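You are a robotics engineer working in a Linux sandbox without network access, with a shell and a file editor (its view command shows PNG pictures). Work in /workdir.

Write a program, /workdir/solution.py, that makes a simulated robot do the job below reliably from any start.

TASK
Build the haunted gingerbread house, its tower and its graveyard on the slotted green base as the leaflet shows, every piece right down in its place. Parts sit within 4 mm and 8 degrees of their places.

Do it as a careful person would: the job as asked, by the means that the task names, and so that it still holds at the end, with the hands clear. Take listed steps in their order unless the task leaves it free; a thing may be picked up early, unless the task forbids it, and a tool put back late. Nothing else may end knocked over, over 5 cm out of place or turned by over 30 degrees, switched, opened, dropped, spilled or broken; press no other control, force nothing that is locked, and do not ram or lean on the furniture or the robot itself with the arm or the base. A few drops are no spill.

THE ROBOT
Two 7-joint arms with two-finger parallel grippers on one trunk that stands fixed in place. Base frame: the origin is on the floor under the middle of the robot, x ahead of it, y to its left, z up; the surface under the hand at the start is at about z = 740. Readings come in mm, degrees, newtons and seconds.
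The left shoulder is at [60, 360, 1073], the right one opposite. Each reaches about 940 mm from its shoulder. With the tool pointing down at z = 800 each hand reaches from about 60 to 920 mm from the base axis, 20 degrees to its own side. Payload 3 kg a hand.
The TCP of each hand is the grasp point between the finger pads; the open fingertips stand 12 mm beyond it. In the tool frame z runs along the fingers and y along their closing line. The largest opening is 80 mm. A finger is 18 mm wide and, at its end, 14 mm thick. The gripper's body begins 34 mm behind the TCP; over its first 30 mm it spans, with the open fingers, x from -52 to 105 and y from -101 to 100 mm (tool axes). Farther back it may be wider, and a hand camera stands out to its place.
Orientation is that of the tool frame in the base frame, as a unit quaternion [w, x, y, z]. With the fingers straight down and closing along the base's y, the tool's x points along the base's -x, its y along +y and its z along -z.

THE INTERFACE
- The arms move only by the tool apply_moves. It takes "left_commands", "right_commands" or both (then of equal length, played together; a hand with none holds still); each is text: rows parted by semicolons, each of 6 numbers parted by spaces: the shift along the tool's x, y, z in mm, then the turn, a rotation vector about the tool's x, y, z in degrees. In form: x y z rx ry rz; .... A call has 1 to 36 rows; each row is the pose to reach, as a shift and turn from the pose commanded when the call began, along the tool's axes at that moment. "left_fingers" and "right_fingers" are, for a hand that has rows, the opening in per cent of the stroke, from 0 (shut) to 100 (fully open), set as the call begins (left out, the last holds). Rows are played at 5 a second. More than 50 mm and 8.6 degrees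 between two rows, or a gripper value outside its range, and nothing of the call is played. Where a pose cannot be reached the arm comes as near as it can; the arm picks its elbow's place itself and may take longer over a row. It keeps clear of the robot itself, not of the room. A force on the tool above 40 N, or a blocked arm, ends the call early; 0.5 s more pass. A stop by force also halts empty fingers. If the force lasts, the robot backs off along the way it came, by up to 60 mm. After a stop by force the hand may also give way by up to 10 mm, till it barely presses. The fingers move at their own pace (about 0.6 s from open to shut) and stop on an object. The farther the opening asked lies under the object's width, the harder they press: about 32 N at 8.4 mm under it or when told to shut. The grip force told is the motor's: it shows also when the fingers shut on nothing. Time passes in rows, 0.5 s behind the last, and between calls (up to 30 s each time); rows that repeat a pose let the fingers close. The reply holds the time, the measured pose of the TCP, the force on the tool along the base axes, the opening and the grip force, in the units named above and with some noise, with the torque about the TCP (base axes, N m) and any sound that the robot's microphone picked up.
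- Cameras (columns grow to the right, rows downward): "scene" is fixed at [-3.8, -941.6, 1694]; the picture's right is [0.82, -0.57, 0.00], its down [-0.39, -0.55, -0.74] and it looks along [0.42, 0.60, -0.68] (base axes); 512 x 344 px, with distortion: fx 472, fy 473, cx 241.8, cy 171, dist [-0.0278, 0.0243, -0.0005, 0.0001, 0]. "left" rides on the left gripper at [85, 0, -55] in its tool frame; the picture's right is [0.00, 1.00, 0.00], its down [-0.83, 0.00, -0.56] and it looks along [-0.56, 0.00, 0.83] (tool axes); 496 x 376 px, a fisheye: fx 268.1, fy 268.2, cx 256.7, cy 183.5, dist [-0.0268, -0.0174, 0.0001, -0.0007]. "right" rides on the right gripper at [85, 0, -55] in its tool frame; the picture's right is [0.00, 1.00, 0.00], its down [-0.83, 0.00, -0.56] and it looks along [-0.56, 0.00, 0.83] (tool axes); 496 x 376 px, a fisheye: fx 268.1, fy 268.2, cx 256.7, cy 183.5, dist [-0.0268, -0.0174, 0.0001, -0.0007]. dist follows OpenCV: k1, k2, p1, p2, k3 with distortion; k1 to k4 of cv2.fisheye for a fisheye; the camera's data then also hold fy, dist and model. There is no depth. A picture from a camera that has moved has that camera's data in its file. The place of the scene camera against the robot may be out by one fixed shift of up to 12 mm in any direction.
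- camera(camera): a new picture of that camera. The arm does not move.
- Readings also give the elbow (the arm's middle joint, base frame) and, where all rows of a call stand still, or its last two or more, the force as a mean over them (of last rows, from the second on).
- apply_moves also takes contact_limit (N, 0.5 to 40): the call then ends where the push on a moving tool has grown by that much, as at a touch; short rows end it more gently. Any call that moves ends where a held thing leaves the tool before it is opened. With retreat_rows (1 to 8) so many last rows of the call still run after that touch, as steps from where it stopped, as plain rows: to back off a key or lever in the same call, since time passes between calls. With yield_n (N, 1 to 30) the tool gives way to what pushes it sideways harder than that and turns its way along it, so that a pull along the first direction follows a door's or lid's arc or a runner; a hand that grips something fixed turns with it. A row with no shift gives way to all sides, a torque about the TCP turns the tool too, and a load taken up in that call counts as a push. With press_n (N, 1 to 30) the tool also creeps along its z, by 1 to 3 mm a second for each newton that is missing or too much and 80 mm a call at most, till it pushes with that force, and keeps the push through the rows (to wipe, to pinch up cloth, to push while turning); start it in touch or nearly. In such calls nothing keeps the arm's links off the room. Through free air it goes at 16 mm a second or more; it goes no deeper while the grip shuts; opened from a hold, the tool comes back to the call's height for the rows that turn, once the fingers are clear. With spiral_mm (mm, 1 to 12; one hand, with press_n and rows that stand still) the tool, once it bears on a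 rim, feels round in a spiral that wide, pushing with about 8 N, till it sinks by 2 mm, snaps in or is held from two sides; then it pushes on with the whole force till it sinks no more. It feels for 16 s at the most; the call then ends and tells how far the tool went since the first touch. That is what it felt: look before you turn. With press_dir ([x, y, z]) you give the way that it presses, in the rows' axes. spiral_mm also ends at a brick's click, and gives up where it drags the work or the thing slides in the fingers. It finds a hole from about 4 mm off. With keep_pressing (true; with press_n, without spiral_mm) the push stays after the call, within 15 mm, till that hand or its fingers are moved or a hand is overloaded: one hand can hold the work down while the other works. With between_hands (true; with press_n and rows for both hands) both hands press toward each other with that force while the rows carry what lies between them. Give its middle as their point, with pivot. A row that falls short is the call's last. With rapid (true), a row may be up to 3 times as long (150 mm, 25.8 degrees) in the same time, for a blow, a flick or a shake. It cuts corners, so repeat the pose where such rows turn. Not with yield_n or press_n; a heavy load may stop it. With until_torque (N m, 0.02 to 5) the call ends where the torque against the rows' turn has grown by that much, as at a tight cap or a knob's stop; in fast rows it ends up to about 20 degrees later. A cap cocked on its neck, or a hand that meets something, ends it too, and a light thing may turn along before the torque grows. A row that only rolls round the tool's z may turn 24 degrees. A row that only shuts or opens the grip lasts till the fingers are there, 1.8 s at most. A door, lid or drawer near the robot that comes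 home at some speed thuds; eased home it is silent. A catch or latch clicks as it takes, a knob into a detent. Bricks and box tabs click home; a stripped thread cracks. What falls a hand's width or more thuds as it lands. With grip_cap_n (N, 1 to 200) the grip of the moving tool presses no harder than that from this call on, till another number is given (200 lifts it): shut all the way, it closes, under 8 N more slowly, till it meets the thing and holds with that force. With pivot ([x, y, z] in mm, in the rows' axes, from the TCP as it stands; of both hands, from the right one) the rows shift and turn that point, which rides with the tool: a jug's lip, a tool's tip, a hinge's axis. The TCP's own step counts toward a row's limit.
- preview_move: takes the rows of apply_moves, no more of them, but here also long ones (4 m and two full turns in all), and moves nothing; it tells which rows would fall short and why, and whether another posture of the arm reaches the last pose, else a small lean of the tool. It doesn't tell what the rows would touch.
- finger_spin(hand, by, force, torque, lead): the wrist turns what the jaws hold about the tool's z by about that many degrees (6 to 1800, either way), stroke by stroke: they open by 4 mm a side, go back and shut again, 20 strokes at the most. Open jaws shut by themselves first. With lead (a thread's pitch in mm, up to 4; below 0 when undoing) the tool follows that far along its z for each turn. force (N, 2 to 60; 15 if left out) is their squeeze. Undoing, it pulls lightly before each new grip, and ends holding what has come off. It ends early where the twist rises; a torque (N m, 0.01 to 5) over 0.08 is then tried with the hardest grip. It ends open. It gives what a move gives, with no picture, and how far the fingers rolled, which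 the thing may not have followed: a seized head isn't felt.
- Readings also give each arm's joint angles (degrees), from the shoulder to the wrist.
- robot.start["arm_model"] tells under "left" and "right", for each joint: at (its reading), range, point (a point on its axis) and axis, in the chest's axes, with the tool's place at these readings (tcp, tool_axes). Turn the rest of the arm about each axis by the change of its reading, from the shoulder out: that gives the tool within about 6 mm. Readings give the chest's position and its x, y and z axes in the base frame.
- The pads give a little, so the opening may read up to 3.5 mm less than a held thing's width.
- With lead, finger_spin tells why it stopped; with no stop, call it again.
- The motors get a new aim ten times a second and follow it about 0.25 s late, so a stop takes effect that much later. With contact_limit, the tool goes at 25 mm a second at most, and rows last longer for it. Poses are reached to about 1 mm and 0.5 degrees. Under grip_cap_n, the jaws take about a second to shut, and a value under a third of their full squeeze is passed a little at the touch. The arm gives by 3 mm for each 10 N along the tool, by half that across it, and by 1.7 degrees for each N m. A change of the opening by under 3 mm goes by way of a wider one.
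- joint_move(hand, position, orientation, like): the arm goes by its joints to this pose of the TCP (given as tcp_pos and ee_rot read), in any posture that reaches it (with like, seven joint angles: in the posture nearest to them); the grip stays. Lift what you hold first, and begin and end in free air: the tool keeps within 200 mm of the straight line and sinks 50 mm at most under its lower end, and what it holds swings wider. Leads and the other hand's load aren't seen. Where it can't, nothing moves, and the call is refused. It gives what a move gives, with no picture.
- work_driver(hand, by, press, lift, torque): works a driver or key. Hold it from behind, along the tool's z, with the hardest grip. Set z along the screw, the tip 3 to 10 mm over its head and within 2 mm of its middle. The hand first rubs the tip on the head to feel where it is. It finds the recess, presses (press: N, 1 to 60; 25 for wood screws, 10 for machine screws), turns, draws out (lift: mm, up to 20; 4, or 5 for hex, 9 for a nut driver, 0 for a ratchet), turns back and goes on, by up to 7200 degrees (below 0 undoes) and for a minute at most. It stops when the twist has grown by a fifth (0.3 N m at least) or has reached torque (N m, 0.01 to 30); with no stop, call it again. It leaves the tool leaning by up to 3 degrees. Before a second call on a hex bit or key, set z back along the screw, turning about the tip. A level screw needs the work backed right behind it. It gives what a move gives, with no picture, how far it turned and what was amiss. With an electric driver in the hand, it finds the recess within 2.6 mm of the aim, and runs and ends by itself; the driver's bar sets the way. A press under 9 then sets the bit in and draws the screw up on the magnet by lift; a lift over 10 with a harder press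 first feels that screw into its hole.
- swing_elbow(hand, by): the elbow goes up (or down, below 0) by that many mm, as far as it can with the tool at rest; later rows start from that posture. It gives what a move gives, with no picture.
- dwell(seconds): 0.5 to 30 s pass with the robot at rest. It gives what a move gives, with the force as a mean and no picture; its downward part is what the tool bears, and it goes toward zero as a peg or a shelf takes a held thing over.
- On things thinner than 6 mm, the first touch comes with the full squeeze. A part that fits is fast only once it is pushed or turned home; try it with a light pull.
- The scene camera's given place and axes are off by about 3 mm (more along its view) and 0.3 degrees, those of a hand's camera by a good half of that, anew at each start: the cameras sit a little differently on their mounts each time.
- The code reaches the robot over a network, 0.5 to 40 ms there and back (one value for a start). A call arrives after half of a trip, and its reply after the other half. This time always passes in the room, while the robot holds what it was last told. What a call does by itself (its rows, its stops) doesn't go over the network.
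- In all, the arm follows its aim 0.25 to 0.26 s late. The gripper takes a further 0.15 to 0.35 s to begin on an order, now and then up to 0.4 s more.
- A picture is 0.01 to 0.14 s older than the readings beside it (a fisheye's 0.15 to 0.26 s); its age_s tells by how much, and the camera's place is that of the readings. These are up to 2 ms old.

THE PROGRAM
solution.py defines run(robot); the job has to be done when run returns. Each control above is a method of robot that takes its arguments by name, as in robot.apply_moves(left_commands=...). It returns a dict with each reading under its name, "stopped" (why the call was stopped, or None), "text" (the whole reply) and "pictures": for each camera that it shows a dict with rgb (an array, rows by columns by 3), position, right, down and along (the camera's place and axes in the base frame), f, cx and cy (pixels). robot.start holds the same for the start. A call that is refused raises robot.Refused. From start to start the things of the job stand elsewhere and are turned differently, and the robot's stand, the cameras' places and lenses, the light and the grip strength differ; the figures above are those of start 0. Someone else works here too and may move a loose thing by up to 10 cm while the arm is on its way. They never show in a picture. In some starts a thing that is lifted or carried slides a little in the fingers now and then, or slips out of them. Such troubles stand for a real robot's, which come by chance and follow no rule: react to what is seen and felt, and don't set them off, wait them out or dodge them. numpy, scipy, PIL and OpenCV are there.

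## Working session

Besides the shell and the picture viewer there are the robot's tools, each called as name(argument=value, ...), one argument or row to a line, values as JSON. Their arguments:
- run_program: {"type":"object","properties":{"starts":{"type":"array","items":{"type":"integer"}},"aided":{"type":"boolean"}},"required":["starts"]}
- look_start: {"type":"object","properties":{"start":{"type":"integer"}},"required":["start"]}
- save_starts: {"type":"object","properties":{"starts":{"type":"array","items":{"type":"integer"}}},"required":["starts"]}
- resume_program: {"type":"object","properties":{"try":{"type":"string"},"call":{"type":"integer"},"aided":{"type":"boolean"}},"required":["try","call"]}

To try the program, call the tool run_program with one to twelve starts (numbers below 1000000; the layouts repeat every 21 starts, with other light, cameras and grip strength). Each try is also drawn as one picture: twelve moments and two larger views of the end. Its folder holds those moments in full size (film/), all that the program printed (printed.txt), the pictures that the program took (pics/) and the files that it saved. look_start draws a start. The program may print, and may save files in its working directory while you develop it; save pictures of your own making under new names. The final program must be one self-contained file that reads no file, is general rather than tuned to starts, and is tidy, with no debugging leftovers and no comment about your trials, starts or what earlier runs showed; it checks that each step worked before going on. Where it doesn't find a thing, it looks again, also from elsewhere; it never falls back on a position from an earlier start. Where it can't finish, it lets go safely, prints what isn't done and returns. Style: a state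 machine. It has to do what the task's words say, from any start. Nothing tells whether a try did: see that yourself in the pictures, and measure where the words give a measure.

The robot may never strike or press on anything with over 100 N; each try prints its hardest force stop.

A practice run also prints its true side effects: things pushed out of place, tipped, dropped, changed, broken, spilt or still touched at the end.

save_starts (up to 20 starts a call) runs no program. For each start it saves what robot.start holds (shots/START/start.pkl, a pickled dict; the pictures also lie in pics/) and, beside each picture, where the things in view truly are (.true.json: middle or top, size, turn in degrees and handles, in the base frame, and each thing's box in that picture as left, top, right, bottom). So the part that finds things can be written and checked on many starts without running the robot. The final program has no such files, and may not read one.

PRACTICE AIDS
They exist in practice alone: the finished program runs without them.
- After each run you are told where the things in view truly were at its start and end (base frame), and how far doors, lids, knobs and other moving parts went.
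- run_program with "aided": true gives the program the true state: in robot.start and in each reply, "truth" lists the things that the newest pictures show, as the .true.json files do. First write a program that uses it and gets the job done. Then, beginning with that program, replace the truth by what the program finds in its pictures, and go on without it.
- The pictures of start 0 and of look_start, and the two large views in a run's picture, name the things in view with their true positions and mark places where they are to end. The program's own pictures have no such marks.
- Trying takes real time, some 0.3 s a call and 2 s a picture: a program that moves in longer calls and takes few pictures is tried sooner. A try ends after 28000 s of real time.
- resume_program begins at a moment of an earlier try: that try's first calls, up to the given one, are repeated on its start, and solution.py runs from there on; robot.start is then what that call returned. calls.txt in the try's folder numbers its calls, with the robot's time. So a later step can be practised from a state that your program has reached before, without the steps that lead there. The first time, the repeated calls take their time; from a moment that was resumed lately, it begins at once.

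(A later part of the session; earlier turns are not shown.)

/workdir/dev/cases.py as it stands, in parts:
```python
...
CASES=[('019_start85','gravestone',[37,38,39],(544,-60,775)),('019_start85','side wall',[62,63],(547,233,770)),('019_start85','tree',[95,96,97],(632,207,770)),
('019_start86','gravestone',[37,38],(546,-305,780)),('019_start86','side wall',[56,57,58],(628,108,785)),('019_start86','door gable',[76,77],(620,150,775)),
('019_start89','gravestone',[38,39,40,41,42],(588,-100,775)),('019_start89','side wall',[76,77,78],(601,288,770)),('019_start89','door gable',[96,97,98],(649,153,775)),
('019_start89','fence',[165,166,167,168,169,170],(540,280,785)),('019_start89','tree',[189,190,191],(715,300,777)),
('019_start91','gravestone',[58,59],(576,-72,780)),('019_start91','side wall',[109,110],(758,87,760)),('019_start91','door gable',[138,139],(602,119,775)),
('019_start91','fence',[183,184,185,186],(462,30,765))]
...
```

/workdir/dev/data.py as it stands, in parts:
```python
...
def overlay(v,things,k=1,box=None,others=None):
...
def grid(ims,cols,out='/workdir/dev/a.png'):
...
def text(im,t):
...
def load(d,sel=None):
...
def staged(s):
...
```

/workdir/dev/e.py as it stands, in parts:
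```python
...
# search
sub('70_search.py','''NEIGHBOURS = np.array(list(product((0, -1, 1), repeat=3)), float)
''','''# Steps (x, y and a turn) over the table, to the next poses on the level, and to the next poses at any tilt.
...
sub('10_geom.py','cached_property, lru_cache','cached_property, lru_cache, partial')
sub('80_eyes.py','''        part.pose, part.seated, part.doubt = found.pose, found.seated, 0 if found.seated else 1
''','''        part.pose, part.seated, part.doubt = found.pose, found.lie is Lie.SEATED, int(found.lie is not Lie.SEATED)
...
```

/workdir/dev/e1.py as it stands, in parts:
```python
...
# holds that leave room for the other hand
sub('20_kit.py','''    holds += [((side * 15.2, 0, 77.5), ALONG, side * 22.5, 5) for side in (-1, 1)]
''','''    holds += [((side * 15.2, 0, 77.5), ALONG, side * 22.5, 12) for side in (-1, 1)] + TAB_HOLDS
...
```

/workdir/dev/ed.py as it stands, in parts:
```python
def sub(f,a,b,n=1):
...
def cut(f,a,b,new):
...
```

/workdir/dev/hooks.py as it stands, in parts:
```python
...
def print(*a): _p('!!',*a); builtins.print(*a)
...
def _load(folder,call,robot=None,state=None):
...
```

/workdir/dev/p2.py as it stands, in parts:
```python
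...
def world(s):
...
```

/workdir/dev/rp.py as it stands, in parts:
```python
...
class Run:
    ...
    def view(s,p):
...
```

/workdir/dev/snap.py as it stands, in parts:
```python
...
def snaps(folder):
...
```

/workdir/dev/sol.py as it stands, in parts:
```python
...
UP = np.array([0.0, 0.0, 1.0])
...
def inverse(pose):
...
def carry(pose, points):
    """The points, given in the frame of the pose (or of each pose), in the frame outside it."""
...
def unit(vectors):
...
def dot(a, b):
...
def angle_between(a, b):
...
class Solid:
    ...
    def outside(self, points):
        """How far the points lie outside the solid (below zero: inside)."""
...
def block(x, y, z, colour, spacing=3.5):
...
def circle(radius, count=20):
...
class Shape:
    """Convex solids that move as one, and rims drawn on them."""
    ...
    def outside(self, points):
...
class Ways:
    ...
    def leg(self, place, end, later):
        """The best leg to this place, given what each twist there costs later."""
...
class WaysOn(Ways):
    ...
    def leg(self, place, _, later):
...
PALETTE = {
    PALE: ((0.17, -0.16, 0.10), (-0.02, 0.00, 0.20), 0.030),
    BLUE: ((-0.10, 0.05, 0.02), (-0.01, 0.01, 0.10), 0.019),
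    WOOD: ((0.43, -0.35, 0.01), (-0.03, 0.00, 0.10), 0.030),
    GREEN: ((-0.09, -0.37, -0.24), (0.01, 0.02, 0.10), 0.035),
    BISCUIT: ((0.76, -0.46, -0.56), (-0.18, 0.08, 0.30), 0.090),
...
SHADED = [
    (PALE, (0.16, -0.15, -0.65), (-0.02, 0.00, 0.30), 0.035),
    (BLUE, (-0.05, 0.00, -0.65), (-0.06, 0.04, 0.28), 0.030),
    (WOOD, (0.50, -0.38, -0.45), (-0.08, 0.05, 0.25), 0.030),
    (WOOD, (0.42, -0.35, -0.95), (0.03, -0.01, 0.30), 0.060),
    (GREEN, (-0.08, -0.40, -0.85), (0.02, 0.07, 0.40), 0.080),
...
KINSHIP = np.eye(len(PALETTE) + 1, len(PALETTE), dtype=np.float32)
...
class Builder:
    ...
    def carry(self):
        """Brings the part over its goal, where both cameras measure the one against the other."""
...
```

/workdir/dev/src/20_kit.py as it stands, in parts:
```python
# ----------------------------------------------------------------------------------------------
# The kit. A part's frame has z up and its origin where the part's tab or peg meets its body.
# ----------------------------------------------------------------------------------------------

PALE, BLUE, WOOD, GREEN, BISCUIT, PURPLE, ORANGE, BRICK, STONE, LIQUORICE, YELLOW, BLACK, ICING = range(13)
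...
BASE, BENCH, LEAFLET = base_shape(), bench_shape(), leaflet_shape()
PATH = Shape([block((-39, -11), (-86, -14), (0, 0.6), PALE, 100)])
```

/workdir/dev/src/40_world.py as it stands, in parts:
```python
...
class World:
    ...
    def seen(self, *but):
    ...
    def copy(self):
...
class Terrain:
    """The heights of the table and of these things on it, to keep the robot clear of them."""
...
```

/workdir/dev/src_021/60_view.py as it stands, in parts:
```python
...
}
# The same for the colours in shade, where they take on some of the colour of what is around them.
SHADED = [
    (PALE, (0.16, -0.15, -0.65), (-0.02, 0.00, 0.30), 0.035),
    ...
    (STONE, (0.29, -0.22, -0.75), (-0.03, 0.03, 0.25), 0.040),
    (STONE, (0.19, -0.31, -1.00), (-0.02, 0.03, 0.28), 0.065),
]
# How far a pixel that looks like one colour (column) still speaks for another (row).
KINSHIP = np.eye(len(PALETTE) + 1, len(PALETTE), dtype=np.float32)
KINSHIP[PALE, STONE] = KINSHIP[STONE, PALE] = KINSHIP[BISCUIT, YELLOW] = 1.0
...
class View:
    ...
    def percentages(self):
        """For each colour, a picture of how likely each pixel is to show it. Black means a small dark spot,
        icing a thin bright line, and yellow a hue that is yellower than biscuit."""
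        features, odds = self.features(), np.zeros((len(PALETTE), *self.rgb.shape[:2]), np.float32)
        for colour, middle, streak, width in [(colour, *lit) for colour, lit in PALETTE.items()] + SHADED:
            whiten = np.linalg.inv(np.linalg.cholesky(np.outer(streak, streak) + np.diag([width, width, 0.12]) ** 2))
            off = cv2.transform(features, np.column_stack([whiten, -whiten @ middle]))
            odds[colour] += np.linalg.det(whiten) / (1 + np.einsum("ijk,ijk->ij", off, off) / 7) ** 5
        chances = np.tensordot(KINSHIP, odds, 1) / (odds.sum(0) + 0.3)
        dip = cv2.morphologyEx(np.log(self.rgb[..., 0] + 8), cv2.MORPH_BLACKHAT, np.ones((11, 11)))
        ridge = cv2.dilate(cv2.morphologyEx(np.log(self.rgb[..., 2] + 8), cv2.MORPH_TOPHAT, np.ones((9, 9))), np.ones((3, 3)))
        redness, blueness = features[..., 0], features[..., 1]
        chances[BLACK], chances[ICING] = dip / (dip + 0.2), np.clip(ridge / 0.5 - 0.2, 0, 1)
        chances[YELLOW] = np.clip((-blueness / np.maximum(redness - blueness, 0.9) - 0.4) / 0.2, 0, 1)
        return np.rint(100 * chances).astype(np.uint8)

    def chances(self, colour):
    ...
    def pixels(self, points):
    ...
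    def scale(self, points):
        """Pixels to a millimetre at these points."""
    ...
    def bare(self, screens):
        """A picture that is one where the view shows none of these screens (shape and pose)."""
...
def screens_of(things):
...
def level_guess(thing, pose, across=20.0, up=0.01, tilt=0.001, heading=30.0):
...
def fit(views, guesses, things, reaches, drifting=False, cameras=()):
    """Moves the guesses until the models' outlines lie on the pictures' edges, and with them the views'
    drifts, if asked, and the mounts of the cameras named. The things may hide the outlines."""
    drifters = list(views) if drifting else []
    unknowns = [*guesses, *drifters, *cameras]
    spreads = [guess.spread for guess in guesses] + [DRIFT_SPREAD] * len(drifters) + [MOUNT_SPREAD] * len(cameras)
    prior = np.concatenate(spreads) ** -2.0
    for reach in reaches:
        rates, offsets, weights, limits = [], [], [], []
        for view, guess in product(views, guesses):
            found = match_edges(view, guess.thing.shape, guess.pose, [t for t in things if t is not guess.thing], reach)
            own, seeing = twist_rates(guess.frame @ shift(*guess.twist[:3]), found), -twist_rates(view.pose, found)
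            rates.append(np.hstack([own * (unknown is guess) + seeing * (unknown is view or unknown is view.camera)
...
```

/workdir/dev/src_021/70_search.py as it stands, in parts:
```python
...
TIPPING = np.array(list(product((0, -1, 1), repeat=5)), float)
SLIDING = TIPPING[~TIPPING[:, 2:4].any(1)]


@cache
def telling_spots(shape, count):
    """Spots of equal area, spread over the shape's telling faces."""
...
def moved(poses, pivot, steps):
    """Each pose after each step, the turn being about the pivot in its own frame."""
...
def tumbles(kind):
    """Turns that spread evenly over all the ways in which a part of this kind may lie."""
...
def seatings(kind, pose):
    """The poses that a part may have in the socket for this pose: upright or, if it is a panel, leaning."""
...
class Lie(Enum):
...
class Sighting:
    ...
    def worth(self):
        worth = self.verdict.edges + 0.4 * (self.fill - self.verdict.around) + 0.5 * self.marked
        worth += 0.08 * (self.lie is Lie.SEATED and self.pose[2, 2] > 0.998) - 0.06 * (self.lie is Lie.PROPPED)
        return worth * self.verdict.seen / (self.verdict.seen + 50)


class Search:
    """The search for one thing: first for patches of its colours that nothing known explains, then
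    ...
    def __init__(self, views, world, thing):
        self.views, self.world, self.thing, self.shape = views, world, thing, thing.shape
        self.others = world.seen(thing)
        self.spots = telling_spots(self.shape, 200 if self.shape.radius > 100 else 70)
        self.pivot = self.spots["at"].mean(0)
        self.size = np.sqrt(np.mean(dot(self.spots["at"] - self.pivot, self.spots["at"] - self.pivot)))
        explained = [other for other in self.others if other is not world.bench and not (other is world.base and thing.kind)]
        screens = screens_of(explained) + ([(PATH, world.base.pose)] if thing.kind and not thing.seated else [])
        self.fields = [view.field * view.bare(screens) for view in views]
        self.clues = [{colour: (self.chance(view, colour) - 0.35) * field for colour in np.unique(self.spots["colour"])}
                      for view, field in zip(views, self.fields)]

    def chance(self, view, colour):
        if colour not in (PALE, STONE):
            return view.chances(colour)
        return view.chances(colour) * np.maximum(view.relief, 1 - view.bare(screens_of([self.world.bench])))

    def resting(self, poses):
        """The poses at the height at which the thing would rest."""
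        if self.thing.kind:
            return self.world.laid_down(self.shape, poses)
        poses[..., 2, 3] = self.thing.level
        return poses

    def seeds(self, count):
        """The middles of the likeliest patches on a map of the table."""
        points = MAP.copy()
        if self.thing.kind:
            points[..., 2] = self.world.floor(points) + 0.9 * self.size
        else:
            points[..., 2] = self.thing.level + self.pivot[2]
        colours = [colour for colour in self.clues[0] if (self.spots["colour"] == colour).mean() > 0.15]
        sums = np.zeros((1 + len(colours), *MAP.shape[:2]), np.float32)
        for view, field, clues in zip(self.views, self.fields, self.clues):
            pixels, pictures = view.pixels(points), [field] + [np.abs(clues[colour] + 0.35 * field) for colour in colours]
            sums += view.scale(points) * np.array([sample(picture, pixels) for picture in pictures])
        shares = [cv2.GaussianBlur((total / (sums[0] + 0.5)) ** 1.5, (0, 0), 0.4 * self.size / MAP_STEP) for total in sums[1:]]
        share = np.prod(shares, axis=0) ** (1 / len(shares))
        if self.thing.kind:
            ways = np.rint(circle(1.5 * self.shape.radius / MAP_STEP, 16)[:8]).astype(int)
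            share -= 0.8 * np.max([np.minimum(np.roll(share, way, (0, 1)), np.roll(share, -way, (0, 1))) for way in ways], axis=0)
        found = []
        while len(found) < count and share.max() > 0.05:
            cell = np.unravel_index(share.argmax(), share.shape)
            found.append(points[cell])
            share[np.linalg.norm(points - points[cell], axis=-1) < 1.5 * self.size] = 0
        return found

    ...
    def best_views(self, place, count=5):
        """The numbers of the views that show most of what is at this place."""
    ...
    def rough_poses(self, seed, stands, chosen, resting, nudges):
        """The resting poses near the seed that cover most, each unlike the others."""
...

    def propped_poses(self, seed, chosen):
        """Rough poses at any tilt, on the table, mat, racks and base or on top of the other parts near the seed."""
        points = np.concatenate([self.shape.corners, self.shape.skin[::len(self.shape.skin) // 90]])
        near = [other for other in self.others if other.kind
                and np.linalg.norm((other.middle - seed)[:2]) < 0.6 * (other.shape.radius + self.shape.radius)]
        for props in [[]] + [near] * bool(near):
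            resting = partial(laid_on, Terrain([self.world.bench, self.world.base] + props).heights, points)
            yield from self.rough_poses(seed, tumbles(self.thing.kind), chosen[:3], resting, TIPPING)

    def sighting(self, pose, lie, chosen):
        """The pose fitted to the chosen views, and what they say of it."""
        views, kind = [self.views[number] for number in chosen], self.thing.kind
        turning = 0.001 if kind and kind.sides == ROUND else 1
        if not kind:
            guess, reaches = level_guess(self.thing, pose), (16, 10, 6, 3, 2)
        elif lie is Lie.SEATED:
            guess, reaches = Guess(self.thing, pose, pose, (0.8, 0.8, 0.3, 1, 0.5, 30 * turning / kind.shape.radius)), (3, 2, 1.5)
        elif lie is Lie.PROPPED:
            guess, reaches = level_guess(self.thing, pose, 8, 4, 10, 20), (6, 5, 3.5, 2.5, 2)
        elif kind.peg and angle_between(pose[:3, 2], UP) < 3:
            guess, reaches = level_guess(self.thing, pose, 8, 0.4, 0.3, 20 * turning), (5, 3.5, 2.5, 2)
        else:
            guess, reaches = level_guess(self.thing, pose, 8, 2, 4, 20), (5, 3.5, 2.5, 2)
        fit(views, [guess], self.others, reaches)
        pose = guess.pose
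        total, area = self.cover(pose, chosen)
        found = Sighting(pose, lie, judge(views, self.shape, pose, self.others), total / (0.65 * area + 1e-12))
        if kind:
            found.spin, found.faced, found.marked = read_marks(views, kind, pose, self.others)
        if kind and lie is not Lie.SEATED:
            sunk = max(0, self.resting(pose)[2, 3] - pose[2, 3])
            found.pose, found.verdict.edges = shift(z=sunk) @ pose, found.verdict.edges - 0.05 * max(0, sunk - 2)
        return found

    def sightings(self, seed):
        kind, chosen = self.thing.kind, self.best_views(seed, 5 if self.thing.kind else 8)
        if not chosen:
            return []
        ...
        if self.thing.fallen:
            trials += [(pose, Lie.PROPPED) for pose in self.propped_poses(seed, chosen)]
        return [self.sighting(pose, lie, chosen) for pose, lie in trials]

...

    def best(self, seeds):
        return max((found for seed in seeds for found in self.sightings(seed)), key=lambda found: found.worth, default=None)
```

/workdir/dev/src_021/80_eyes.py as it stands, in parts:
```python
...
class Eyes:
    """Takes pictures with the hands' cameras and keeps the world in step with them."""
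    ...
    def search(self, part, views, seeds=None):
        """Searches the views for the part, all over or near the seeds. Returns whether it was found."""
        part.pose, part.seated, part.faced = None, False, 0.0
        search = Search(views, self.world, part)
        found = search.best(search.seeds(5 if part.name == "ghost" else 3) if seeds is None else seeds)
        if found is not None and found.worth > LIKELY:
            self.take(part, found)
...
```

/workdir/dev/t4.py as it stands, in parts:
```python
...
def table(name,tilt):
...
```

```bash
cd /workdir/dev; export OMP_NUM_THREADS=1; cat pal.py | head -40; cat s3.py | head -30; cat ed.py
```

```text
from data import *
D=np.load('lab1.npy').astype(float); names='PALE BLUE WOOD GREEN BISCUIT PURPLE ORANGE BRICK STONE LIQUORICE YELLOW BLACK'.split()
rng=np.random.default_rng(1)
def cov(s,w): return np.outer(s,s)+np.diag([w,w,0.12])**2
def dens(X,m,s,w):
    W=np.linalg.inv(np.linalg.cholesky(cov(s,w))); o=(X-m)@W.T; q=(o*o).sum(1); return np.linalg.det(W)/(1+q/7)**5,q
def em(X,K,seed):
    r=np.random.default_rng(seed); M=X[r.choice(len(X),K)]; C=[(m,np.array([0,0,.15]),.06) for m in M]; P=np.ones(K)/K
    for it in range(40):
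        d,q=zip(*[dens(X,*c) for c in C]); d=np.array(d)*P[:,None]; tot=d.sum(0)+0.03; R=d/tot; U=R*10/(7+np.array(q)); C=[]
        for r_,u in zip(R,U):
            m=u@X/u.sum(); S=((X-m).T*u)@(X-m)/r_.sum(); w=np.sqrt(np.linalg.eigvalsh(S[:2,:2])[0])
            for _ in range(6):
                sc=np.array([w,w,.12]); e,V=np.linalg.eigh(S/np.outer(sc,sc)); s=V[:,-1]*np.sqrt(max(e[-1]-1,0))*sc
                w=np.sqrt(max((np.trace(S[:2,:2])-s[:2]@s[:2])/2,0.016**2))
            C.append((m,s*np.sign(s[2]+1e-9),w))
        P=R.sum(1)/R.sum()
    return np.log(sum(dens(X,*c)[0] for c in C)/K+0.03).mean(),C,P
NEW={}
for c,K in zip(range(10),(3,2,3,4,3,3,2,2,4,2)):
    X=D[D[:,3]==c,:3]; X=X[X[:,2]>-2.2]
    b=((X[:,2]+3)/0.3).astype(int); wt=np.bincount(b)[b]**-0.55; X=X[rng.choice(len(X),8000,p=wt/wt.sum())]
    l,C,P=max((em(X,K,s) for s in range(6)),key=lambda t:t[0])
    NEW[c]=sorted([(tuple(m.round(2).tolist()),tuple((s.round(2)+0).tolist()),round(float(w)*1.15,3)) for m,s,w in C],key=lambda t:-t[0][2]); print(names[c],NEW[c],P.round(2))
OLD={c:[v] for c,v in PALETTE.items()}; NEW[10]=OLD[10]; NEW[11]=OLD[11]
for nm,Pal in (('old',OLD),('new',NEW)):
    O=np.array([np.mean([dens(D[:,:3],*map(np.array,v))[0] for v in Pal[c]],0) for c in range(12)]); CH=KINSHIP@O/(O.sum(0)+0.3)
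    print(nm)
    for c in range(10):
        m=D[:,3]==c; o=[CH[c,m&(D[:,2]>lo)&(D[:,2]<=hi)].mean() if (m&(D[:,2]>lo)&(D[:,2]<=hi)).any() else 0 for lo,hi in ((-0.25,1),(-0.6,-0.25),(-0.95,-0.6),(-3,-0.95))]
        f=[(names[k][:3],round(CH[c,D[:,3]==k].mean(),2).item()) for k in range(10) if KINSHIP[c,k]==0 and CH[c,D[:,3]==k].mean()>0.025]
        print(' ',names[c][:5],np.round(o,2),f)
pickle.dump(NEW,open('pal.pkl','wb'))
from data import *
LOOSE=['roof','spire','wide drum','slim drum','chimney','pumpkin','ghost']
def stage(s):
    V=survey(s); w=World(); cams=[V[0].camera,V[1].camera]
    S=Search(V,w,w.base); w.base.pose=S.best(S.seeds(1)).pose
    G=[level_guess(w.base,w.base.pose)]; fit(V,G,w.seen(),(5,3,2,1.5,1.5),cams); w.base.pose=G[0].pose
    for t in (w.bench,w.leaflet):
        S=Search(V,w,t); f=S.best(S.seeds(1 if t is w.bench else 3)); t.pose=f.pose; t.f=f
    free=list(w.parts)
    for n,x,y in RACK_SLOTS:
        p=next(p for p in free if p.name==n); free.remove(p); p.pose=w.bench.pose@shift(x,y); p.seated=True
    return V,w
if __name__=='__main__':
  ims=[]; R={}
  for s in range(int(sys.argv[1]),int(sys.argv[2])):
    t0=time.time(); V,w=stage(s); tw=true_world(s%21); out=[f"L{100*w.leaflet.f.worth:.0f}"]; t1=time.time()
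    for n in LOOSE:
        t=next(p for p in w.parts if p.name==n); tr=next(p for p in tw.parts if p.name==n)
        S=Search(V,w,t); F=sorted([f for sd in S.seeds(5 if n=='ghost' else 3) for f in S.sightings(sd)],key=lambda f:-f.worth)
        f=F[0]; t.pose=f.pose; t.seated=f.seated
        g=next((g for g in F if np.linalg.norm(carry(g.pose,t.shape.middle)-t.middle)>20),None)
        d=f"{np.linalg.norm(t.middle-tr.middle):.0f}" if tr.pose is not None else ''
        out.append(f"{n[:4]} {d} t{angle_between(t.pose[:3,2],UP):.0f}{'S' if f.seated else ''} w{100*f.worth:.0f}{'' if t.kind.marks is None else 'm%.0f'%(100*f.marked)}"+(f"/{100*g.worth:.0f}" if g else ''))
        v=V[(S.best_views(t.middle)+[0])[0]]; ims.append(text(crop(v,t,w.seen(),130),str(s)))
    print(s,f'{t1-t0:.0f}+{time.time()-t1:.0f}s',' | '.join(out),flush=True)
    pickle.dump(([v.camera.mount for v in V[:2]],[(t.pose,t.seated) for t in [w.base,w.bench,w.leaflet]+w.parts]),open(f'/tmp/w{s}.pkl','wb'))
  grid(ims,14,sys.argv[3])
def sub(f,a,b,n=1):
    f='/workdir/dev/src/'+f; s=open(f).read(); assert s.count(a)>=1,(f,a); assert n==0 or s.count(a)==n,(f,a,s.count(a)); open(f,'w').write(s.replace(a,b))
def cut(f,a,b,new):
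    "replace from the start of a up to the start of b (None: end of file)"
    f='/workdir/dev/src/'+f; s=open(f).read(); i=s.index(a); j=len(s) if b is None else s.index(b,i+1); open(f,'w').write(s[:i]+new+s[j:])
```

```bash
cd /workdir/dev; export OMP_NUM_THREADS=1; cat > pal2.py <<'E'
from data import *
D=np.load('lab1.npy').astype(float); names='PALE BLUE WOOD GREEN BISCUIT PURPLE ORANGE BRICK STONE LIQUORICE YELLOW BLACK'.split()
def dens(X,m,s,w):
    W=np.linalg.inv(np.linalg.cholesky(np.outer(s,s)+np.diag([w,w,0.12])**2)); o=(X-m)@W.T; return np.linalg.det(W)/(1+(o*o).sum(1)/7)**5
X=D[D[:,3]==LIQUORICE,:3]; print(np.percentile(X,[10,25,50,75,90],0).round(2))
for nm,extra in (('now',[]),('a',[(LIQUORICE,(0.45,-0.21,-1.15),(-0.10,0.0,0.25),0.055),(LIQUORICE,(0.62,-0.2,-1.5),(-0.05,0.0,0.2),0.07),(BISCUIT,(0.68,-0.45,-0.05),(-0.04,0.02,0.2),0.04)]),):
    O=np.zeros((12,len(D)))
    for c,*v in [(c,*v) for c,v in PALETTE.items()]+SHADED+extra: O[c]+=dens(D[:,:3],*map(np.array,v))
    CH=KINSHIP@O/(O.sum(0)+0.3); print(nm)
    for c in (2,4,5,6,7,8,9):
        m=D[:,3]==c; o=[CH[c,m&(D[:,2]>lo)&(D[:,2]<=hi)].mean() if (m&(D[:,2]>lo)&(D[:,2]<=hi)).any() else 0 for lo,hi in ((-0.25,1),(-0.6,-0.25),(-0.95,-0.6),(-3,-0.95))]
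        f=[(names[k][:3],round(CH[c,D[:,3]==k].mean(),2).item()) for k in range(10) if KINSHIP[c,k]==0 and CH[c,D[:,3]==k].mean()>0.025]
        print(' ',names[c][:5],np.round(o,2),f)
E
python pal2.py
```

```text
[[ 0.35 -0.37 -1.84]
 [ 0.42 -0.3  -1.63]
 [ 0.53 -0.22 -1.42]
 [ 0.67 -0.16 -1.27]
 [ 0.71 -0.03 -1.06]]
now
  WOOD [0.88 0.69 0.61 0.31] [('BIS', 0.17), ('STO', 0.16), ('LIQ', 0.11)]
  BISCU [0.46 0.6  0.62 0.74] [('WOO', 0.09), ('PUR', 0.04), ('LIQ', 0.14)]
  PURPL [0.81 0.94 0.93 0.8 ] [('BRI', 0.06), ('LIQ', 0.11)]
  ORANG [0.91 0.93 0.75 0.47] [('WOO', 0.05), ('LIQ', 0.06)]
  BRICK [0.02 0.18 0.72 0.96] [('WOO', 0.06), ('PUR', 0.05), ('ORA', 0.1), ('LIQ', 0.12)]
  STONE [0.77 0.79 0.76 0.58] [('WOO', 0.07), ('GRE', 0.09), ('BIS', 0.07), ('LIQ', 0.11)]
  LIQUO [0.   0.08 0.37 0.53] [('GRE', 0.03), ('BIS', 0.06), ('PUR', 0.03), ('STO', 0.06)]
a
  WOOD [0.86 0.68 0.59 0.28] [('BIS', 0.16), ('STO', 0.15), ('LIQ', 0.06)]
  BISCU [0.53 0.61 0.63 0.74] [('WOO', 0.11), ('PUR', 0.04), ('LIQ', 0.1)]
  PURPL [0.81 0.94 0.93 0.8 ] [('BRI', 0.06), ('LIQ', 0.08)]
  ORANG [0.9  0.93 0.75 0.47] [('WOO', 0.07), ('LIQ', 0.05)]
  BRICK [0.02 0.18 0.72 0.96] [('WOO', 0.07), ('PUR', 0.05), ('ORA', 0.11), ('LIQ', 0.09)]
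  STONE [0.77 0.77 0.67 0.5 ] [('WOO', 0.06), ('GRE', 0.09), ('BIS', 0.07), ('LIQ', 0.07)]
  LIQUO [0.   0.1  0.51 0.68] [('GRE', 0.03), ('BIS', 0.07), ('PUR', 0.04), ('STO', 0.11)]
```

```bash
cd /workdir/dev; export OMP_NUM_THREADS=1; cat > e2.py <<'E'
from ed import *
sub('60_view.py','''# The same for the colours in shade, where they take on some of the colour of what is around them.
SHADED = [''','''# The same in full light, and in shade, where things take on some of the colour of what is around them.
SHADES = [
    (BISCUIT, (0.68, -0.45, -0.05), (-0.04, 0.02, 0.20), 0.040),''')
sub('60_view.py','''    (STONE, (0.19, -0.31, -1.00), (-0.02, 0.03, 0.28), 0.065),
''','''    (STONE, (0.19, -0.31, -1.00), (-0.02, 0.03, 0.28), 0.065),
    (LIQUORICE, (0.47, -0.21, -1.20), (-0.10, 0.00, 0.22), 0.055),
    (LIQUORICE, (0.62, -0.20, -1.50), (-0.05, 0.00, 0.20), 0.070),
''')
sub('60_view.py','+ SHADED:','+ SHADES:')
sub('20_kit.py','''PATH = Shape([block((-39, -11), (-86, -14), (0, 0.6), PALE, 100)])
''','''PATH = Shape([block((-39, -11), (-86, -14), (0, 0.6), PALE, 100)])
# The part of the table that is searched, and the drop before it, in the bench's frame.
TABLE_TOP, BRINK = block((-560, 560), (-205, 260), (-200, 200), PALE, 900), Shape([block((-1500, 1500), (-1500, -205), (-26, -25), PALE, 900)])
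''')
sub('70_search.py','''SLIDING = TIPPING[~TIPPING[:, 2:4].any(1)]
''','''SLIDING = TIPPING[~TIPPING[:, 2:4].any(1)]
# Tilts to all sides, and steps from one fit to where a better one may be.
ROCKING = np.pad(np.vstack([[0, 0], circle(1, 36)]), ((0, 0), (2, 1)))
HOPS = np.vstack([np.diag([5, 5, 14, 14, 12]), -np.diag([5, 5, 14, 14, 12]), np.outer([90, 180, 270], (0, 0, 0, 0, 1))])
''')
sub('70_search.py','0.06 * (self.lie is Lie.PROPPED)','0.07 * (self.lie is Lie.PROPPED)')
sub('70_search.py','''        screens = screens_of(explained) + ([(PATH, world.base.pose)] if thing.kind and not thing.seated else [])
''','''        screens = screens_of(explained)
        if thing.kind and not thing.seated:
            screens += [(PATH, world.base.pose), (BRINK, world.bench.pose)]
''')
sub('70_search.py','''        if colour not in (PALE, STONE):
            return view.chances(colour)
        return view.chances(colour) * np.maximum(view.relief, 1 - view.bare(screens_of([self.world.bench])))
''','''        """How likely each pixel is to show this colour of the thing; a panel's windows, door and icing count as biscuit."""
        if colour in (PALE, STONE):
            return view.chances(colour) * np.maximum(view.relief, 1 - view.bare(screens_of([self.world.bench])))
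        if colour == BISCUIT and self.thing.kind.sides == 2:
            decked = np.max([view.chances(each) for each in (BISCUIT, YELLOW, PURPLE)], axis=0)
            return cv2.morphologyEx(decked, cv2.MORPH_CLOSE, np.ones((7, 7)))
        return view.chances(colour)
''')
sub('70_search.py','''for way in ways], axis=0)
''','''for way in ways], axis=0)
            share *= TABLE_TOP.outside(carry(inverse(self.world.bench.pose), points)) < 0
''')
cut('70_search.py','''    def propped_poses(self, seed, chosen):''','''    def sighting(self, pose, lie, chosen):''','''    def props(self, seed):
        """Ways to lay poses down at any tilt: on the table, mat, racks and base, and also on the parts near the seed."""
        points = np.concatenate([self.shape.corners, self.shape.skin[::len(self.shape.skin) // 90]])
        near = [other for other in self.others if other.kind
                and np.linalg.norm((other.middle - seed)[:2]) < 0.6 * (other.shape.radius + self.shape.radius)]
        return [partial(laid_on, Terrain([self.world.bench, self.world.base] + props).heights, points)
                for props in [[]] + [near] * bool(near)]

    def settled(self, pose, resting):
        """The pose after the part has tipped as far as it would."""
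        for tilt in (6, 6, 3, 3, 1.5, 1.5, 0.7, 0.3):
            trials = resting(moved(pose[None], self.pivot, tilt * ROCKING)[0])
            pose = trials[carry(trials, self.pivot[None])[:, 0, 2].argmin()]
        return pose

''')
sub('70_search.py','''        elif kind.peg and angle_between(pose[:3, 2], UP) < 3:
            guess, reaches = level_guess(self.thing, pose, 8, 0.4, 0.3, 20 * turning), (5, 3.5, 2.5, 2)
        else:
            guess, reaches = level_guess(self.thing, pose, 8, 2, 4, 20), (5, 3.5, 2.5, 2)
''','''        else:
            upright = abs(pose[2, 2]) > 0.998
            guess, reaches = level_guess(self.thing, pose, 8, 0.4, 0.3, 20 * turning ** upright), (5, 3.5, 2.5, 2)
''')
sub('70_search.py','''            trials += [(pose, Lie.PROPPED) for pose in self.propped_poses(seed, chosen)]
''','''            trials += [(pose, Lie.PROPPED) for resting in self.props(seed)
                       for pose in self.rough_poses(seed, tumbles(kind), chosen[:3], resting, TIPPING)]
''')
cut('70_search.py','''    def best(self, seeds):''','''

# ------''','''    def polished(self, found):
        """The best sighting that hops from this one lead to, with the part at rest if the views allow."""
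        middle = carry(found.pose, self.pivot)
        chosen, props = self.best_views(middle), self.props(middle)
        for _ in range(4):
            hops = HOPS if found.lie is Lie.PROPPED else HOPS[~HOPS[:, 2:4].any(1)]
            trials = [(pose, found.lie) for pose in moved(found.pose[None], self.pivot, hops)[0]]
            trials += [(self.settled(found.pose, resting), Lie.LOOSE) for resting in props] + [(found.pose, Lie.PROPPED)]
            best = max((self.sighting(pose, lie, chosen) for pose, lie in trials), key=lambda each: each.worth)
            if best.worth < found.worth + 0.01:
                break
            found = best
        return found

    def best(self, seeds, poses=()):
        """The best sighting near the seeds or at these poses."""
        found = [each for seed in seeds for each in self.sightings(seed)]
        found += [self.sighting(pose, Lie.LOOSE, self.best_views(carry(pose, self.pivot))) for pose in poses]
        found.sort(key=lambda each: -each.worth)
        if self.thing.fallen:
            found += [self.polished(each) for each in found[:3] if each.lie is not Lie.SEATED]
        return max(found, key=lambda each: each.worth, default=None)
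''')
sub('60_view.py','''    drifters = list(views) if drifting else []
''','''    if not views:
        return
    drifters = list(views) if drifting else []
''')
sub('80_eyes.py','''        """Searches the views for the part, all over or near the seeds. Returns whether it was found."""
        part.pose, part.seated, part.faced = None, False, 0.0
        search = Search(views, self.world, part)
        found = search.best(search.seeds(5 if part.name == "ghost" else 3) if seeds is None else seeds)
''','''        """Searches the views for the part, all over or near the seeds, and where it was. Returns whether it was found."""
        last = [] if part.pose is None else [part.pose]
        part.pose, part.seated, part.faced = None, False, 0.0
        search = Search(views, self.world, part)
        seeds = search.seeds(5 if part.name == "ghost" or part.fallen else 3) if seeds is None else seeds
        found = search.best(seeds, last)
''')
E
python e2.py && python build.py && cat > fb.py <<'E'
from cases import *
import snap
def setup(n):
    f,name,ps,at=CASES[n]; r=Run(f)
    c=max(c for c,s in snap.snaps(f) if s=='FIND' and snap._load(f,c,None,s)[2][1]<ps[0])
    b=snap.at(f,c,'FIND'); V=[r.view(p) for p in ps]
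    return b,b.leg.part,V,np.array(at,float)
if __name__=='__main__':
    ims=[]
    for n in map(int,sys.argv[2:]):
        b,part,V,at=setup(n); w=b.world; part.pose=None; part.seated=False; part.fallen=True; k=int(sys.argv[1]); t=time.time()
        S=Search(V[:k],w,part); seeds=S.seeds(5); s=S.best(seeds)
        print(n,part.name,'seeds off',[int(np.linalg.norm((s-at)[:2])) for s in seeds],f'{time.time()-t:.0f}s',end=' ')
        print(s.lie.name[:4],carry(s.pose,part.shape.middle).round(),'tilt %.0f face %.0f'%(angle_between(s.pose[:3,2],UP),angle_between(s.pose[:3,1],UP)),'w%.2f e%.2f fill%.2f ar%.2f n%.0f'%(s.worth,s.verdict.edges,s.fill,s.verdict.around,s.verdict.seen),flush=True)
        part.pose=s.pose
        for v in V[:2]:
            c,r=v.pixels(at),85*v.scale(at); ims.append(text(cv2.resize(overlay(v,[part],115/r,(c[0]-r,c[1]-r,c[0]+r,c[1]+r),w.seen()),(230,230)),f'{n} w{s.worth:.2f}'))
    grid(ims,6)
E
timeout 560 python fb.py 2 0 1 2 3 4 5 6 7 8 9 10 12 13
```

```text
0 gravestone seeds off [10, 318, 141] 3s
      LOOS [557. -58. 772.] tilt 90 face 1 w0.98 e0.89 fill0.88 ar0.00 n185
      PROP [557. -58. 772.] tilt 90 face 1 w0.93 e0.89 fill0.88 ar0.00 n185
      PROP [557. -58. 772.] tilt 90 face 179 w0.92 e0.89 fill0.84 ar0.00 n185
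1 side wall seeds off [183, 211, 24] 3s
      LOOS [522. 237. 770.] tilt 89 face 3 w0.48 e0.40 fill0.45 ar0.14 n494
      LOOS [528. 231. 773.] tilt 90 face 3 w0.47 e0.43 fill0.29 ar0.10 n590
      LOOS [528. 230. 773.] tilt 92 face 5 w0.39 e0.29 fill0.43 ar0.10 n557
2 tree seeds off [49, 738, 20] 4s
      PROP [633. 243. 784.] tilt 64 face 90 w0.67 e0.75 fill0.19 ar0.09 n520
      PROP [633. 243. 784.] tilt 64 face 90 w0.67 e0.75 fill0.19 ar0.09 n520
      PROP [631. 244. 782.] tilt 66 face 70 w0.43 e0.51 fill0.24 ar0.15 n389
3 gravestone seeds off [146, 123, 265] 2s
      PROP [451. -58. 762.] tilt 55 face 73 w0.50 e0.44 fill0.85 ar0.00 n111
      PROP [450. -69. 764.] tilt 32 face 108 w0.44 e0.34 fill0.91 ar0.00 n110
      PROP [453. -65. 754.] tilt 95 face 85 w0.42 e0.35 fill0.81 ar0.00 n106
4 side wall seeds off [279, 301, 252] 2s
      LOOS [414. 238. 774.] tilt 0 face 90 w0.39 e0.25 fill0.63 ar0.13 n355
      LOOS [425. 243. 774.] tilt 0 face 90 w0.39 e0.30 fill0.58 ar0.21 n358
      LOOS [406. 238. 774.] tilt 0 face 90 w0.38 e0.24 fill0.59 ar0.14 n472
5 door gable seeds off [226, 191, 277] 2s
      PROP [413.  70. 780.] tilt 131 face 46 w0.39 e0.23 fill0.87 ar0.19 n364
      LOOS [383.  82. 744.] tilt 90 face 0 w0.37 e0.18 fill0.89 ar0.27 n342
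      LOOS [383.  86. 744.] tilt 90 face 0 w0.37 e0.18 fill0.89 ar0.28 n342
6 gravestone seeds off [2, 222, 26] 2s
      PROP [596. -97. 764.] tilt 98 face 146 w0.69 e0.69 fill0.76 ar0.00 n147
      PROP [596. -97. 764.] tilt 99 face 146 w0.69 e0.68 fill0.75 ar0.00 n147
      PROP [596. -97. 764.] tilt 99 face 34 w0.67 e0.68 fill0.69 ar0.00 n150
7 side wall seeds off [31, 345, 224] 3s
      PROP [578. 282. 768.] tilt 90 face 179 w0.78 e0.72 fill0.51 ar0.03 n632
      PROP [578. 282. 768.] tilt 90 face 179 w0.78 e0.72 fill0.51 ar0.03 n632
      LOOS [578. 282. 769.] tilt 90 face 1 w0.78 e0.71 fill0.35 ar0.03 n632
8 door gable seeds off [263, 397, 34] 2s
      PROP [696. 153. 772.] tilt 90 face 0 w0.64 e0.57 fill0.41 ar0.00 n869
      LOOS [383. 375. 745.] tilt 90 face 2 w0.36 e0.18 fill0.90 ar0.31 n325
      PROP [396. 409. 780.] tilt 60 face 31 w0.36 e0.23 fill0.79 ar0.16 n304
9 fence seeds off [69, 431, 394] 3s
      PROP [437. 667. 778.] tilt 73 face 78 w0.48 e0.44 fill0.85 ar0.00 n96
      PROP [584. 338. 791.] tilt 63 face 138 w0.43 e0.33 fill0.52 ar0.00 n496
      PROP [428. 682. 777.] tilt 76 face 110 w0.43 e0.32 fill0.83 ar0.00 n130
10 tree seeds off [74, 28, 367] 4s
      PROP [728. 344. 785.] tilt 80 face 90 w0.66 e0.72 fill0.19 ar0.07 n632
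      PROP [725. 331. 788.] tilt 113 face 41 w0.43 e0.51 fill0.33 ar0.28 n490
      PROP [721. 345. 791.] tilt 105 face 54 w0.41 e0.45 fill0.33 ar0.21 n555
12 side wall seeds off [451, 423, 37] 2s
      LOOS [356. 180. 774.] tilt 0 face 90 w0.35 e0.25 fill0.82 ar0.28 n165
      LOOS [364. 182. 774.] tilt 0 face 90 w0.34 e0.22 fill0.78 ar0.27 n204
      PROP [370. 185. 777.] tilt 103 face 123 w0.32 e0.28 fill0.78 ar0.33 n206
13 door gable seeds off [261, 282, 333] 2s
      LOOS [361. -93. 745.] tilt 92 face 2 w0.39 e0.23 fill0.83 ar0.26 n269
      LOOS [372. -92. 745.] tilt 89 face 1 w0.36 e0.21 fill0.82 ar0.28 n271
      PROP [456. -85. 786.] tilt 89 face 95 w0.31 e0.19 fill0.69 ar0.13 n336Traceback (most recent call last):
  File "/workdir/dev/e2.py", line 72, in <module>
    cut('70_search.py','''    def best(self, seeds):''','''
    ~~~^^^^^^^^^^^^^^^^^^^^^^^^^^^^^^^^^^^^^^^^^^^^^^^^^^^^
    
    
    ...<21 lines>...
            return max(found, key=lambda each: each.worth, default=None)
            ^^^^^^^^^^^^^^^^^^^^^^^^^^^^^^^^^^^^^^^^^^^^^^^^^^^^^^^^^^^^
    ''')
    ^^^^
  File "/workdir/dev/ed.py", line 5, in cut
    f='/workdir/dev/src/'+f; s=open(f).read(); i=s.index(a); j=len(s) if b is None else s.index(b,i+1); open(f,'w').write(s[:i]+new+s[j:])
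                                                                                        ~~~~~~~^^^^^^^
ValueError: substring not found
```

```bash
cd /workdir/dev; export OMP_NUM_THREADS=1; python - <<'E'
s=open('e2.py').read(); i=s.index("cut('70_search.py','''    def best(self, seeds):")
s='from ed import *\n'+s[i:].replace("""'''

# ------''',""","None,",1).replace("""default=None)
''')""","""default=None)


''')""",1)
exec(s)
E
tail -5 src/70_search.py; head -4 src/80_eyes.py; python build.py && cat > fb.py <<'E'
from cases import *
import snap
def setup(n):
    f,name,ps,at=CASES[n]; r=Run(f)
    c=max(c for c,s in snap.snaps(f) if s=='FIND' and snap._load(f,c,None,s)[2][1]<ps[0])
    b=snap.at(f,c,'FIND'); V=[r.view(p) for p in ps]
    return b,b.leg.part,V,np.array(at,float)
if __name__=='__main__':
    ims=[]
    for n in map(int,sys.argv[2:]):
        b,part,V,at=setup(n); w=b.world; part.pose=None; part.seated=False; part.fallen=True; k=int(sys.argv[1]); t=time.time()
        S=Search(V[:k],w,part); seeds=S.seeds(5); s=S.best(seeds)
        print(n,part.name,'seeds off',[int(np.linalg.norm((s-at)[:2])) for s in seeds],f'{time.time()-t:.0f}s',end=' ')
        print(s.lie.name[:4],carry(s.pose,part.shape.middle).round(),'tilt %.0f face %.0f'%(angle_between(s.pose[:3,2],UP),angle_between(s.pose[:3,1],UP)),'w%.2f e%.2f fill%.2f ar%.2f n%.0f'%(s.worth,s.verdict.edges,s.fill,s.verdict.around,s.verdict.seen),flush=True)
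        part.pose=s.pose
        for v in V[:2]:
            c,r=v.pixels(at),85*v.scale(at); ims.append(text(cv2.resize(overlay(v,[part],115/r,(c[0]-r,c[1]-r,c[0]+r,c[1]+r),w.seen()),(230,230)),f'{n} w{s.worth:.2f}'))
    grid(ims,6)
E
timeout 560 python fb.py 2 0 1 2 3 4 5 6 7 8 9 10 12 13 2>&1 | tail -20
```

```text
        if self.thing.fallen:
            found += [self.polished(each) for each in found[:3] if each.lie is not Lie.SEATED]
        return max(found, key=lambda each: each.worth, default=None)


# ----------------------------------------------------------------------------------------------
# Looking
# ----------------------------------------------------------------------------------------------

0 gravestone seeds off [10, 170, 318, 433, 396] 5s LOOS [557. -58. 772.] tilt 90 face 0 w0.97 e0.88 fill0.87 ar0.00 n187
1 side wall seeds off [30, 126, 170, 136, 17] 11s LOOS [525. 227. 770.] tilt 89 face 4 w0.93 e0.71 fill0.81 ar0.04 n557
2 tree seeds off [49, 11, 429, 409] 9s LOOS [633. 243. 782.] tilt 66 face 90 w0.77 e0.76 fill0.32 ar0.10 n545
3 gravestone seeds off [146, 126, 265, 274, 302] 6s PROP [454. -58. 762.] tilt 55 face 65 w0.58 e0.52 fill0.89 ar0.00 n131
4 side wall seeds off [8, 181, 36, 64, 183] 11s PROP [630. 120. 796.] tilt 30 face 113 w0.83 e0.68 fill0.83 ar0.09 n561
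5 door gable seeds off [34, 70, 115, 70, 112] 12s LOOS [667. 172. 768.] tilt 90 face 0 w0.88 e0.66 fill0.83 ar0.11 n594
6 gravestone seeds off [2, 369, 26, 403, 207] 6s LOOS [592. -97. 762.] tilt 90 face 148 w0.76 e0.76 fill0.65 ar0.00 n143
7 side wall seeds off [27, 65, 107, 28, 17] 10s LOOS [578. 282. 768.] tilt 90 face 180 w0.97 e0.71 fill0.85 ar0.03 n644
8 door gable seeds off [30, 40, 78, 196, 218] 8s LOOS [696. 153. 772.] tilt 90 face 0 w0.85 e0.57 fill0.80 ar0.00 n884
9 fence seeds off [69, 453, 153, 38, 174] 7s LOOS [453. 372. 764.] tilt 150 face 118 w0.94 e0.68 fill0.87 ar0.00 n518
10 tree seeds off [74, 32, 372, 56, 114] 10s LOOS [729. 344. 784.] tilt 79 face 90 w0.79 e0.77 fill0.31 ar0.09 n608
12 side wall seeds off [32, 207, 196, 309, 68] 11s LOOS [762.  64. 756.] tilt 90 face 180 w0.73 e0.54 fill0.65 ar0.00 n535
13 door gable seeds off [36, 218, 168, 191, 87] 12s LOOS [638.  88. 772.] tilt 90 face 0 w0.96 e0.69 fill0.87 ar0.03 n743
```

```bash
cd /workdir/dev; export OMP_NUM_THREADS=1; cat > fb3.py <<'E'
from fb import *
ims=[]
for n in (3,9):
    b,part,V,at=setup(n); w=b.world; part.pose=None; part.seated=False; part.fallen=True
    S=Search(V[:2],w,part); seeds=S.seeds(5); s=S.best(seeds); part.pose=s.pose
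    for v,c,f in zip(V[:2],S.clues,S.fields):
        im=overlay(v,w.seen(),1).copy(); ims.append(im)
        cl=(255*np.clip(c[STONE]+0.35,0,1)).astype(np.uint8)[::-1,::-1]; ims.append(np.dstack([cl]*3))
grid([cv2.resize(i,(372,282)) for i in ims],4)
E
python fb3.py
```

```text
(no output)
```

View /workdir/dev/a.png

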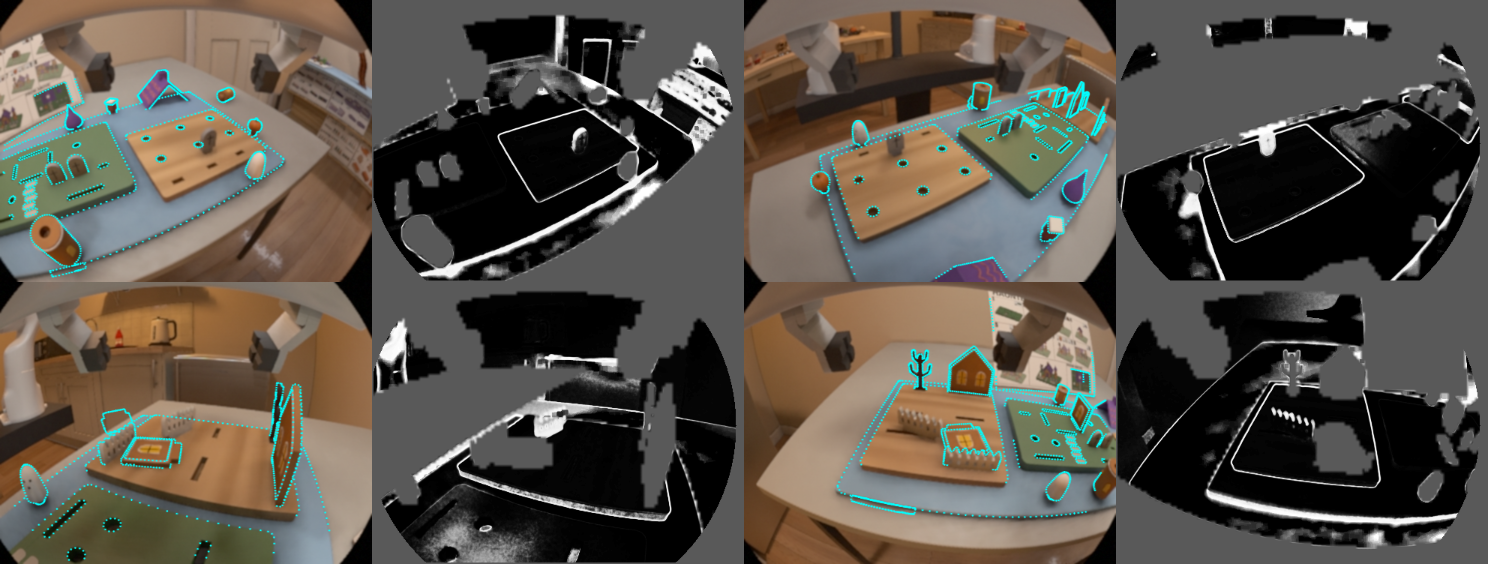

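```bash
cd /workdir/dev; export OMP_NUM_THREADS=1; cat > e3.py <<'E'
from ed import *
sub('60_view.py','''    (STONE, (0.19, -0.31, -1.00)''','''    (STONE, (0.39, -0.26, -0.70), (-0.02, 0.00, 0.15), 0.035),
    (STONE, (0.19, -0.31, -1.00)''')
sub('70_search.py','''            return view.chances(colour) * np.maximum(view.relief, 1 - view.bare(screens_of([self.world.bench])))
''','''            return view.chances(colour) * np.maximum(view.relief, 1 - view.bare(screens_of([self.world.bench]))) * self.off_rims(view)
''')
sub('70_search.py','''    def resting(self, poses):''','''    def off_rims(self, view):
        """A picture that is one except along the rims of the mat and the racks, where mixed colours look pale."""
        clear = np.ones(view.rgb.shape[:2], np.float32)
        for solid in BENCH.solids:
            corners = carry(self.world.bench.pose, solid.edges["at"][np.abs(solid.edges["along"][:, 2]) < 0.5])
            ways = 5 * solid.edges["along"][np.abs(solid.edges["along"][:, 2]) < 0.5] @ self.world.bench.pose[:3, :3].T
            lines = view.pixels(np.stack([corners - ways, corners + ways], 1))[dot(unit(corners - view.eye), view.pose[:3, 2]) > 0.5]
            cv2.polylines(clear, list(np.rint(lines).astype(np.int32)), False, 0.3, 4)
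        return clear

    def resting(self, poses):''')
sub('70_search.py','''    def seeds(self, count):
        """The middles of the likeliest patches on a map of the table."""''','''    def seeds(self, count, near=()):
        """The middles of the likeliest patches on a map of the table; those near these poses are likelier."""''')
sub('70_search.py','''points)) < 0
''','''points)) < 0
        for pose in near:
            share *= 1 + np.exp(-(np.linalg.norm(points - pose[:3, 3], axis=-1) / 150) ** 2)
''')
sub('80_eyes.py','or part.fallen else 3)','or part.fallen else 3, last)')
E
python e3.py; python build.py; sed -i 's/seeds=S.seeds(5)/seeds=S.seeds(5,[shift(*at)@shift(30,30)])/' fb.py; timeout 560 python fb.py 2 0 3 6 9 2>&1 | tail; timeout 500 python fb.py 4 6 9 14 2>&1 | tail
cat > s4.py <<'E'
from data import *
class B: pass
LOOSE=['roof','spire','wide drum','slim drum','chimney','pumpkin','ghost']
for s in map(int,sys.argv[1:]):
    V,w0=staged(s); w=World(); w.base.pose,w.bench.pose,w.leaflet.pose=w0.base.pose,w0.bench.pose,w0.leaflet.pose
    E=Eyes.__new__(Eyes); E.world=w; out=[]; t0=time.time()
    for p,q in zip(w.parts,w0.parts):
        if p.name not in LOOSE: p.pose,p.seated=q.pose,True
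    low=min((Search(V,w,p).near(seatings(p.kind,p.pose),True).worth,p.name) for p in w.parts if p.pose is not None)
    for n in LOOSE:
        p,q=part(w,n),part(w0,n); S=Search(V,w,p); F=sorted([f for sd in S.seeds(5 if n=='ghost' else 3) for f in S.sightings(sd)],key=lambda f:-f.worth)
        f=F[0]; p.pose=f.pose; p.seated=f.lie is Lie.SEATED
        g=next((g for g in F if np.linalg.norm(carry(g.pose,p.shape.middle)-p.middle)>20),None)
        d=np.linalg.norm(p.middle-q.middle); a=angle_between(p.pose[:3,2],q.pose[:3,2])
        out.append(f"{n[:4]} {100*f.worth:.0f}"+(f"/{100*g.worth:.0f}" if g and g.worth>.4 else '')+(f" **{d:.0f}mm {a:.0f}deg" if d>2.5 or a>7 else ''))
    print(s,f'{time.time()-t0:.0f}s low {low[1][:4]} {low[0]:.2f}',' | '.join(out),flush=True)
E
(python s4.py 43 44 45 46 47 48 49 50 51 52 53 > s4a.out 2>&1 &) ; (python s4.py 54 55 56 57 58 59 60 61 62 63 > s4b.out 2>&1 &)
```

```text
0 gravestone seeds off [18, 6, 170, 187, 318] 5s LOOS [557. -58. 772.] tilt 90 face 0 w0.97 e0.88 fill0.88 ar0.00 n187
3 gravestone seeds off [4, 141, 120, 130, 26] 5s LOOS [ 546. -305.  787.] tilt 0 face 90 w0.71 e0.73 fill0.47 ar0.00 n171
6 gravestone seeds off [10, 14, 27, 362, 207] 5s LOOS [593. -97. 762.] tilt 90 face 147 w0.68 e0.76 fill0.41 ar0.00 n139
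9 fence seeds off [61, 168, 134, 150, 120] 6s PROP [416. 182. 777.] tilt 74 face 108 w0.89 e0.69 fill0.98 ar0.00 n350
6 gravestone seeds off [10, 14, 195, 171, 270] 9s LOOS [593. -96. 762.] tilt 90 face 31 w0.90 e0.79 fill0.56 ar0.00 n401
9 fence seeds off [70, 168, 53, 282, 123] 9s PROP [416. 167. 777.] tilt 141 face 72 w0.88 e0.68 fill1.00 ar0.00 n346
14 fence seeds off [50, 58, 271, 283, 100] 9s PROP [462. -22. 779.] tilt 82 face 89 w0.93 e0.77 fill0.79 ar0.00 n511
```

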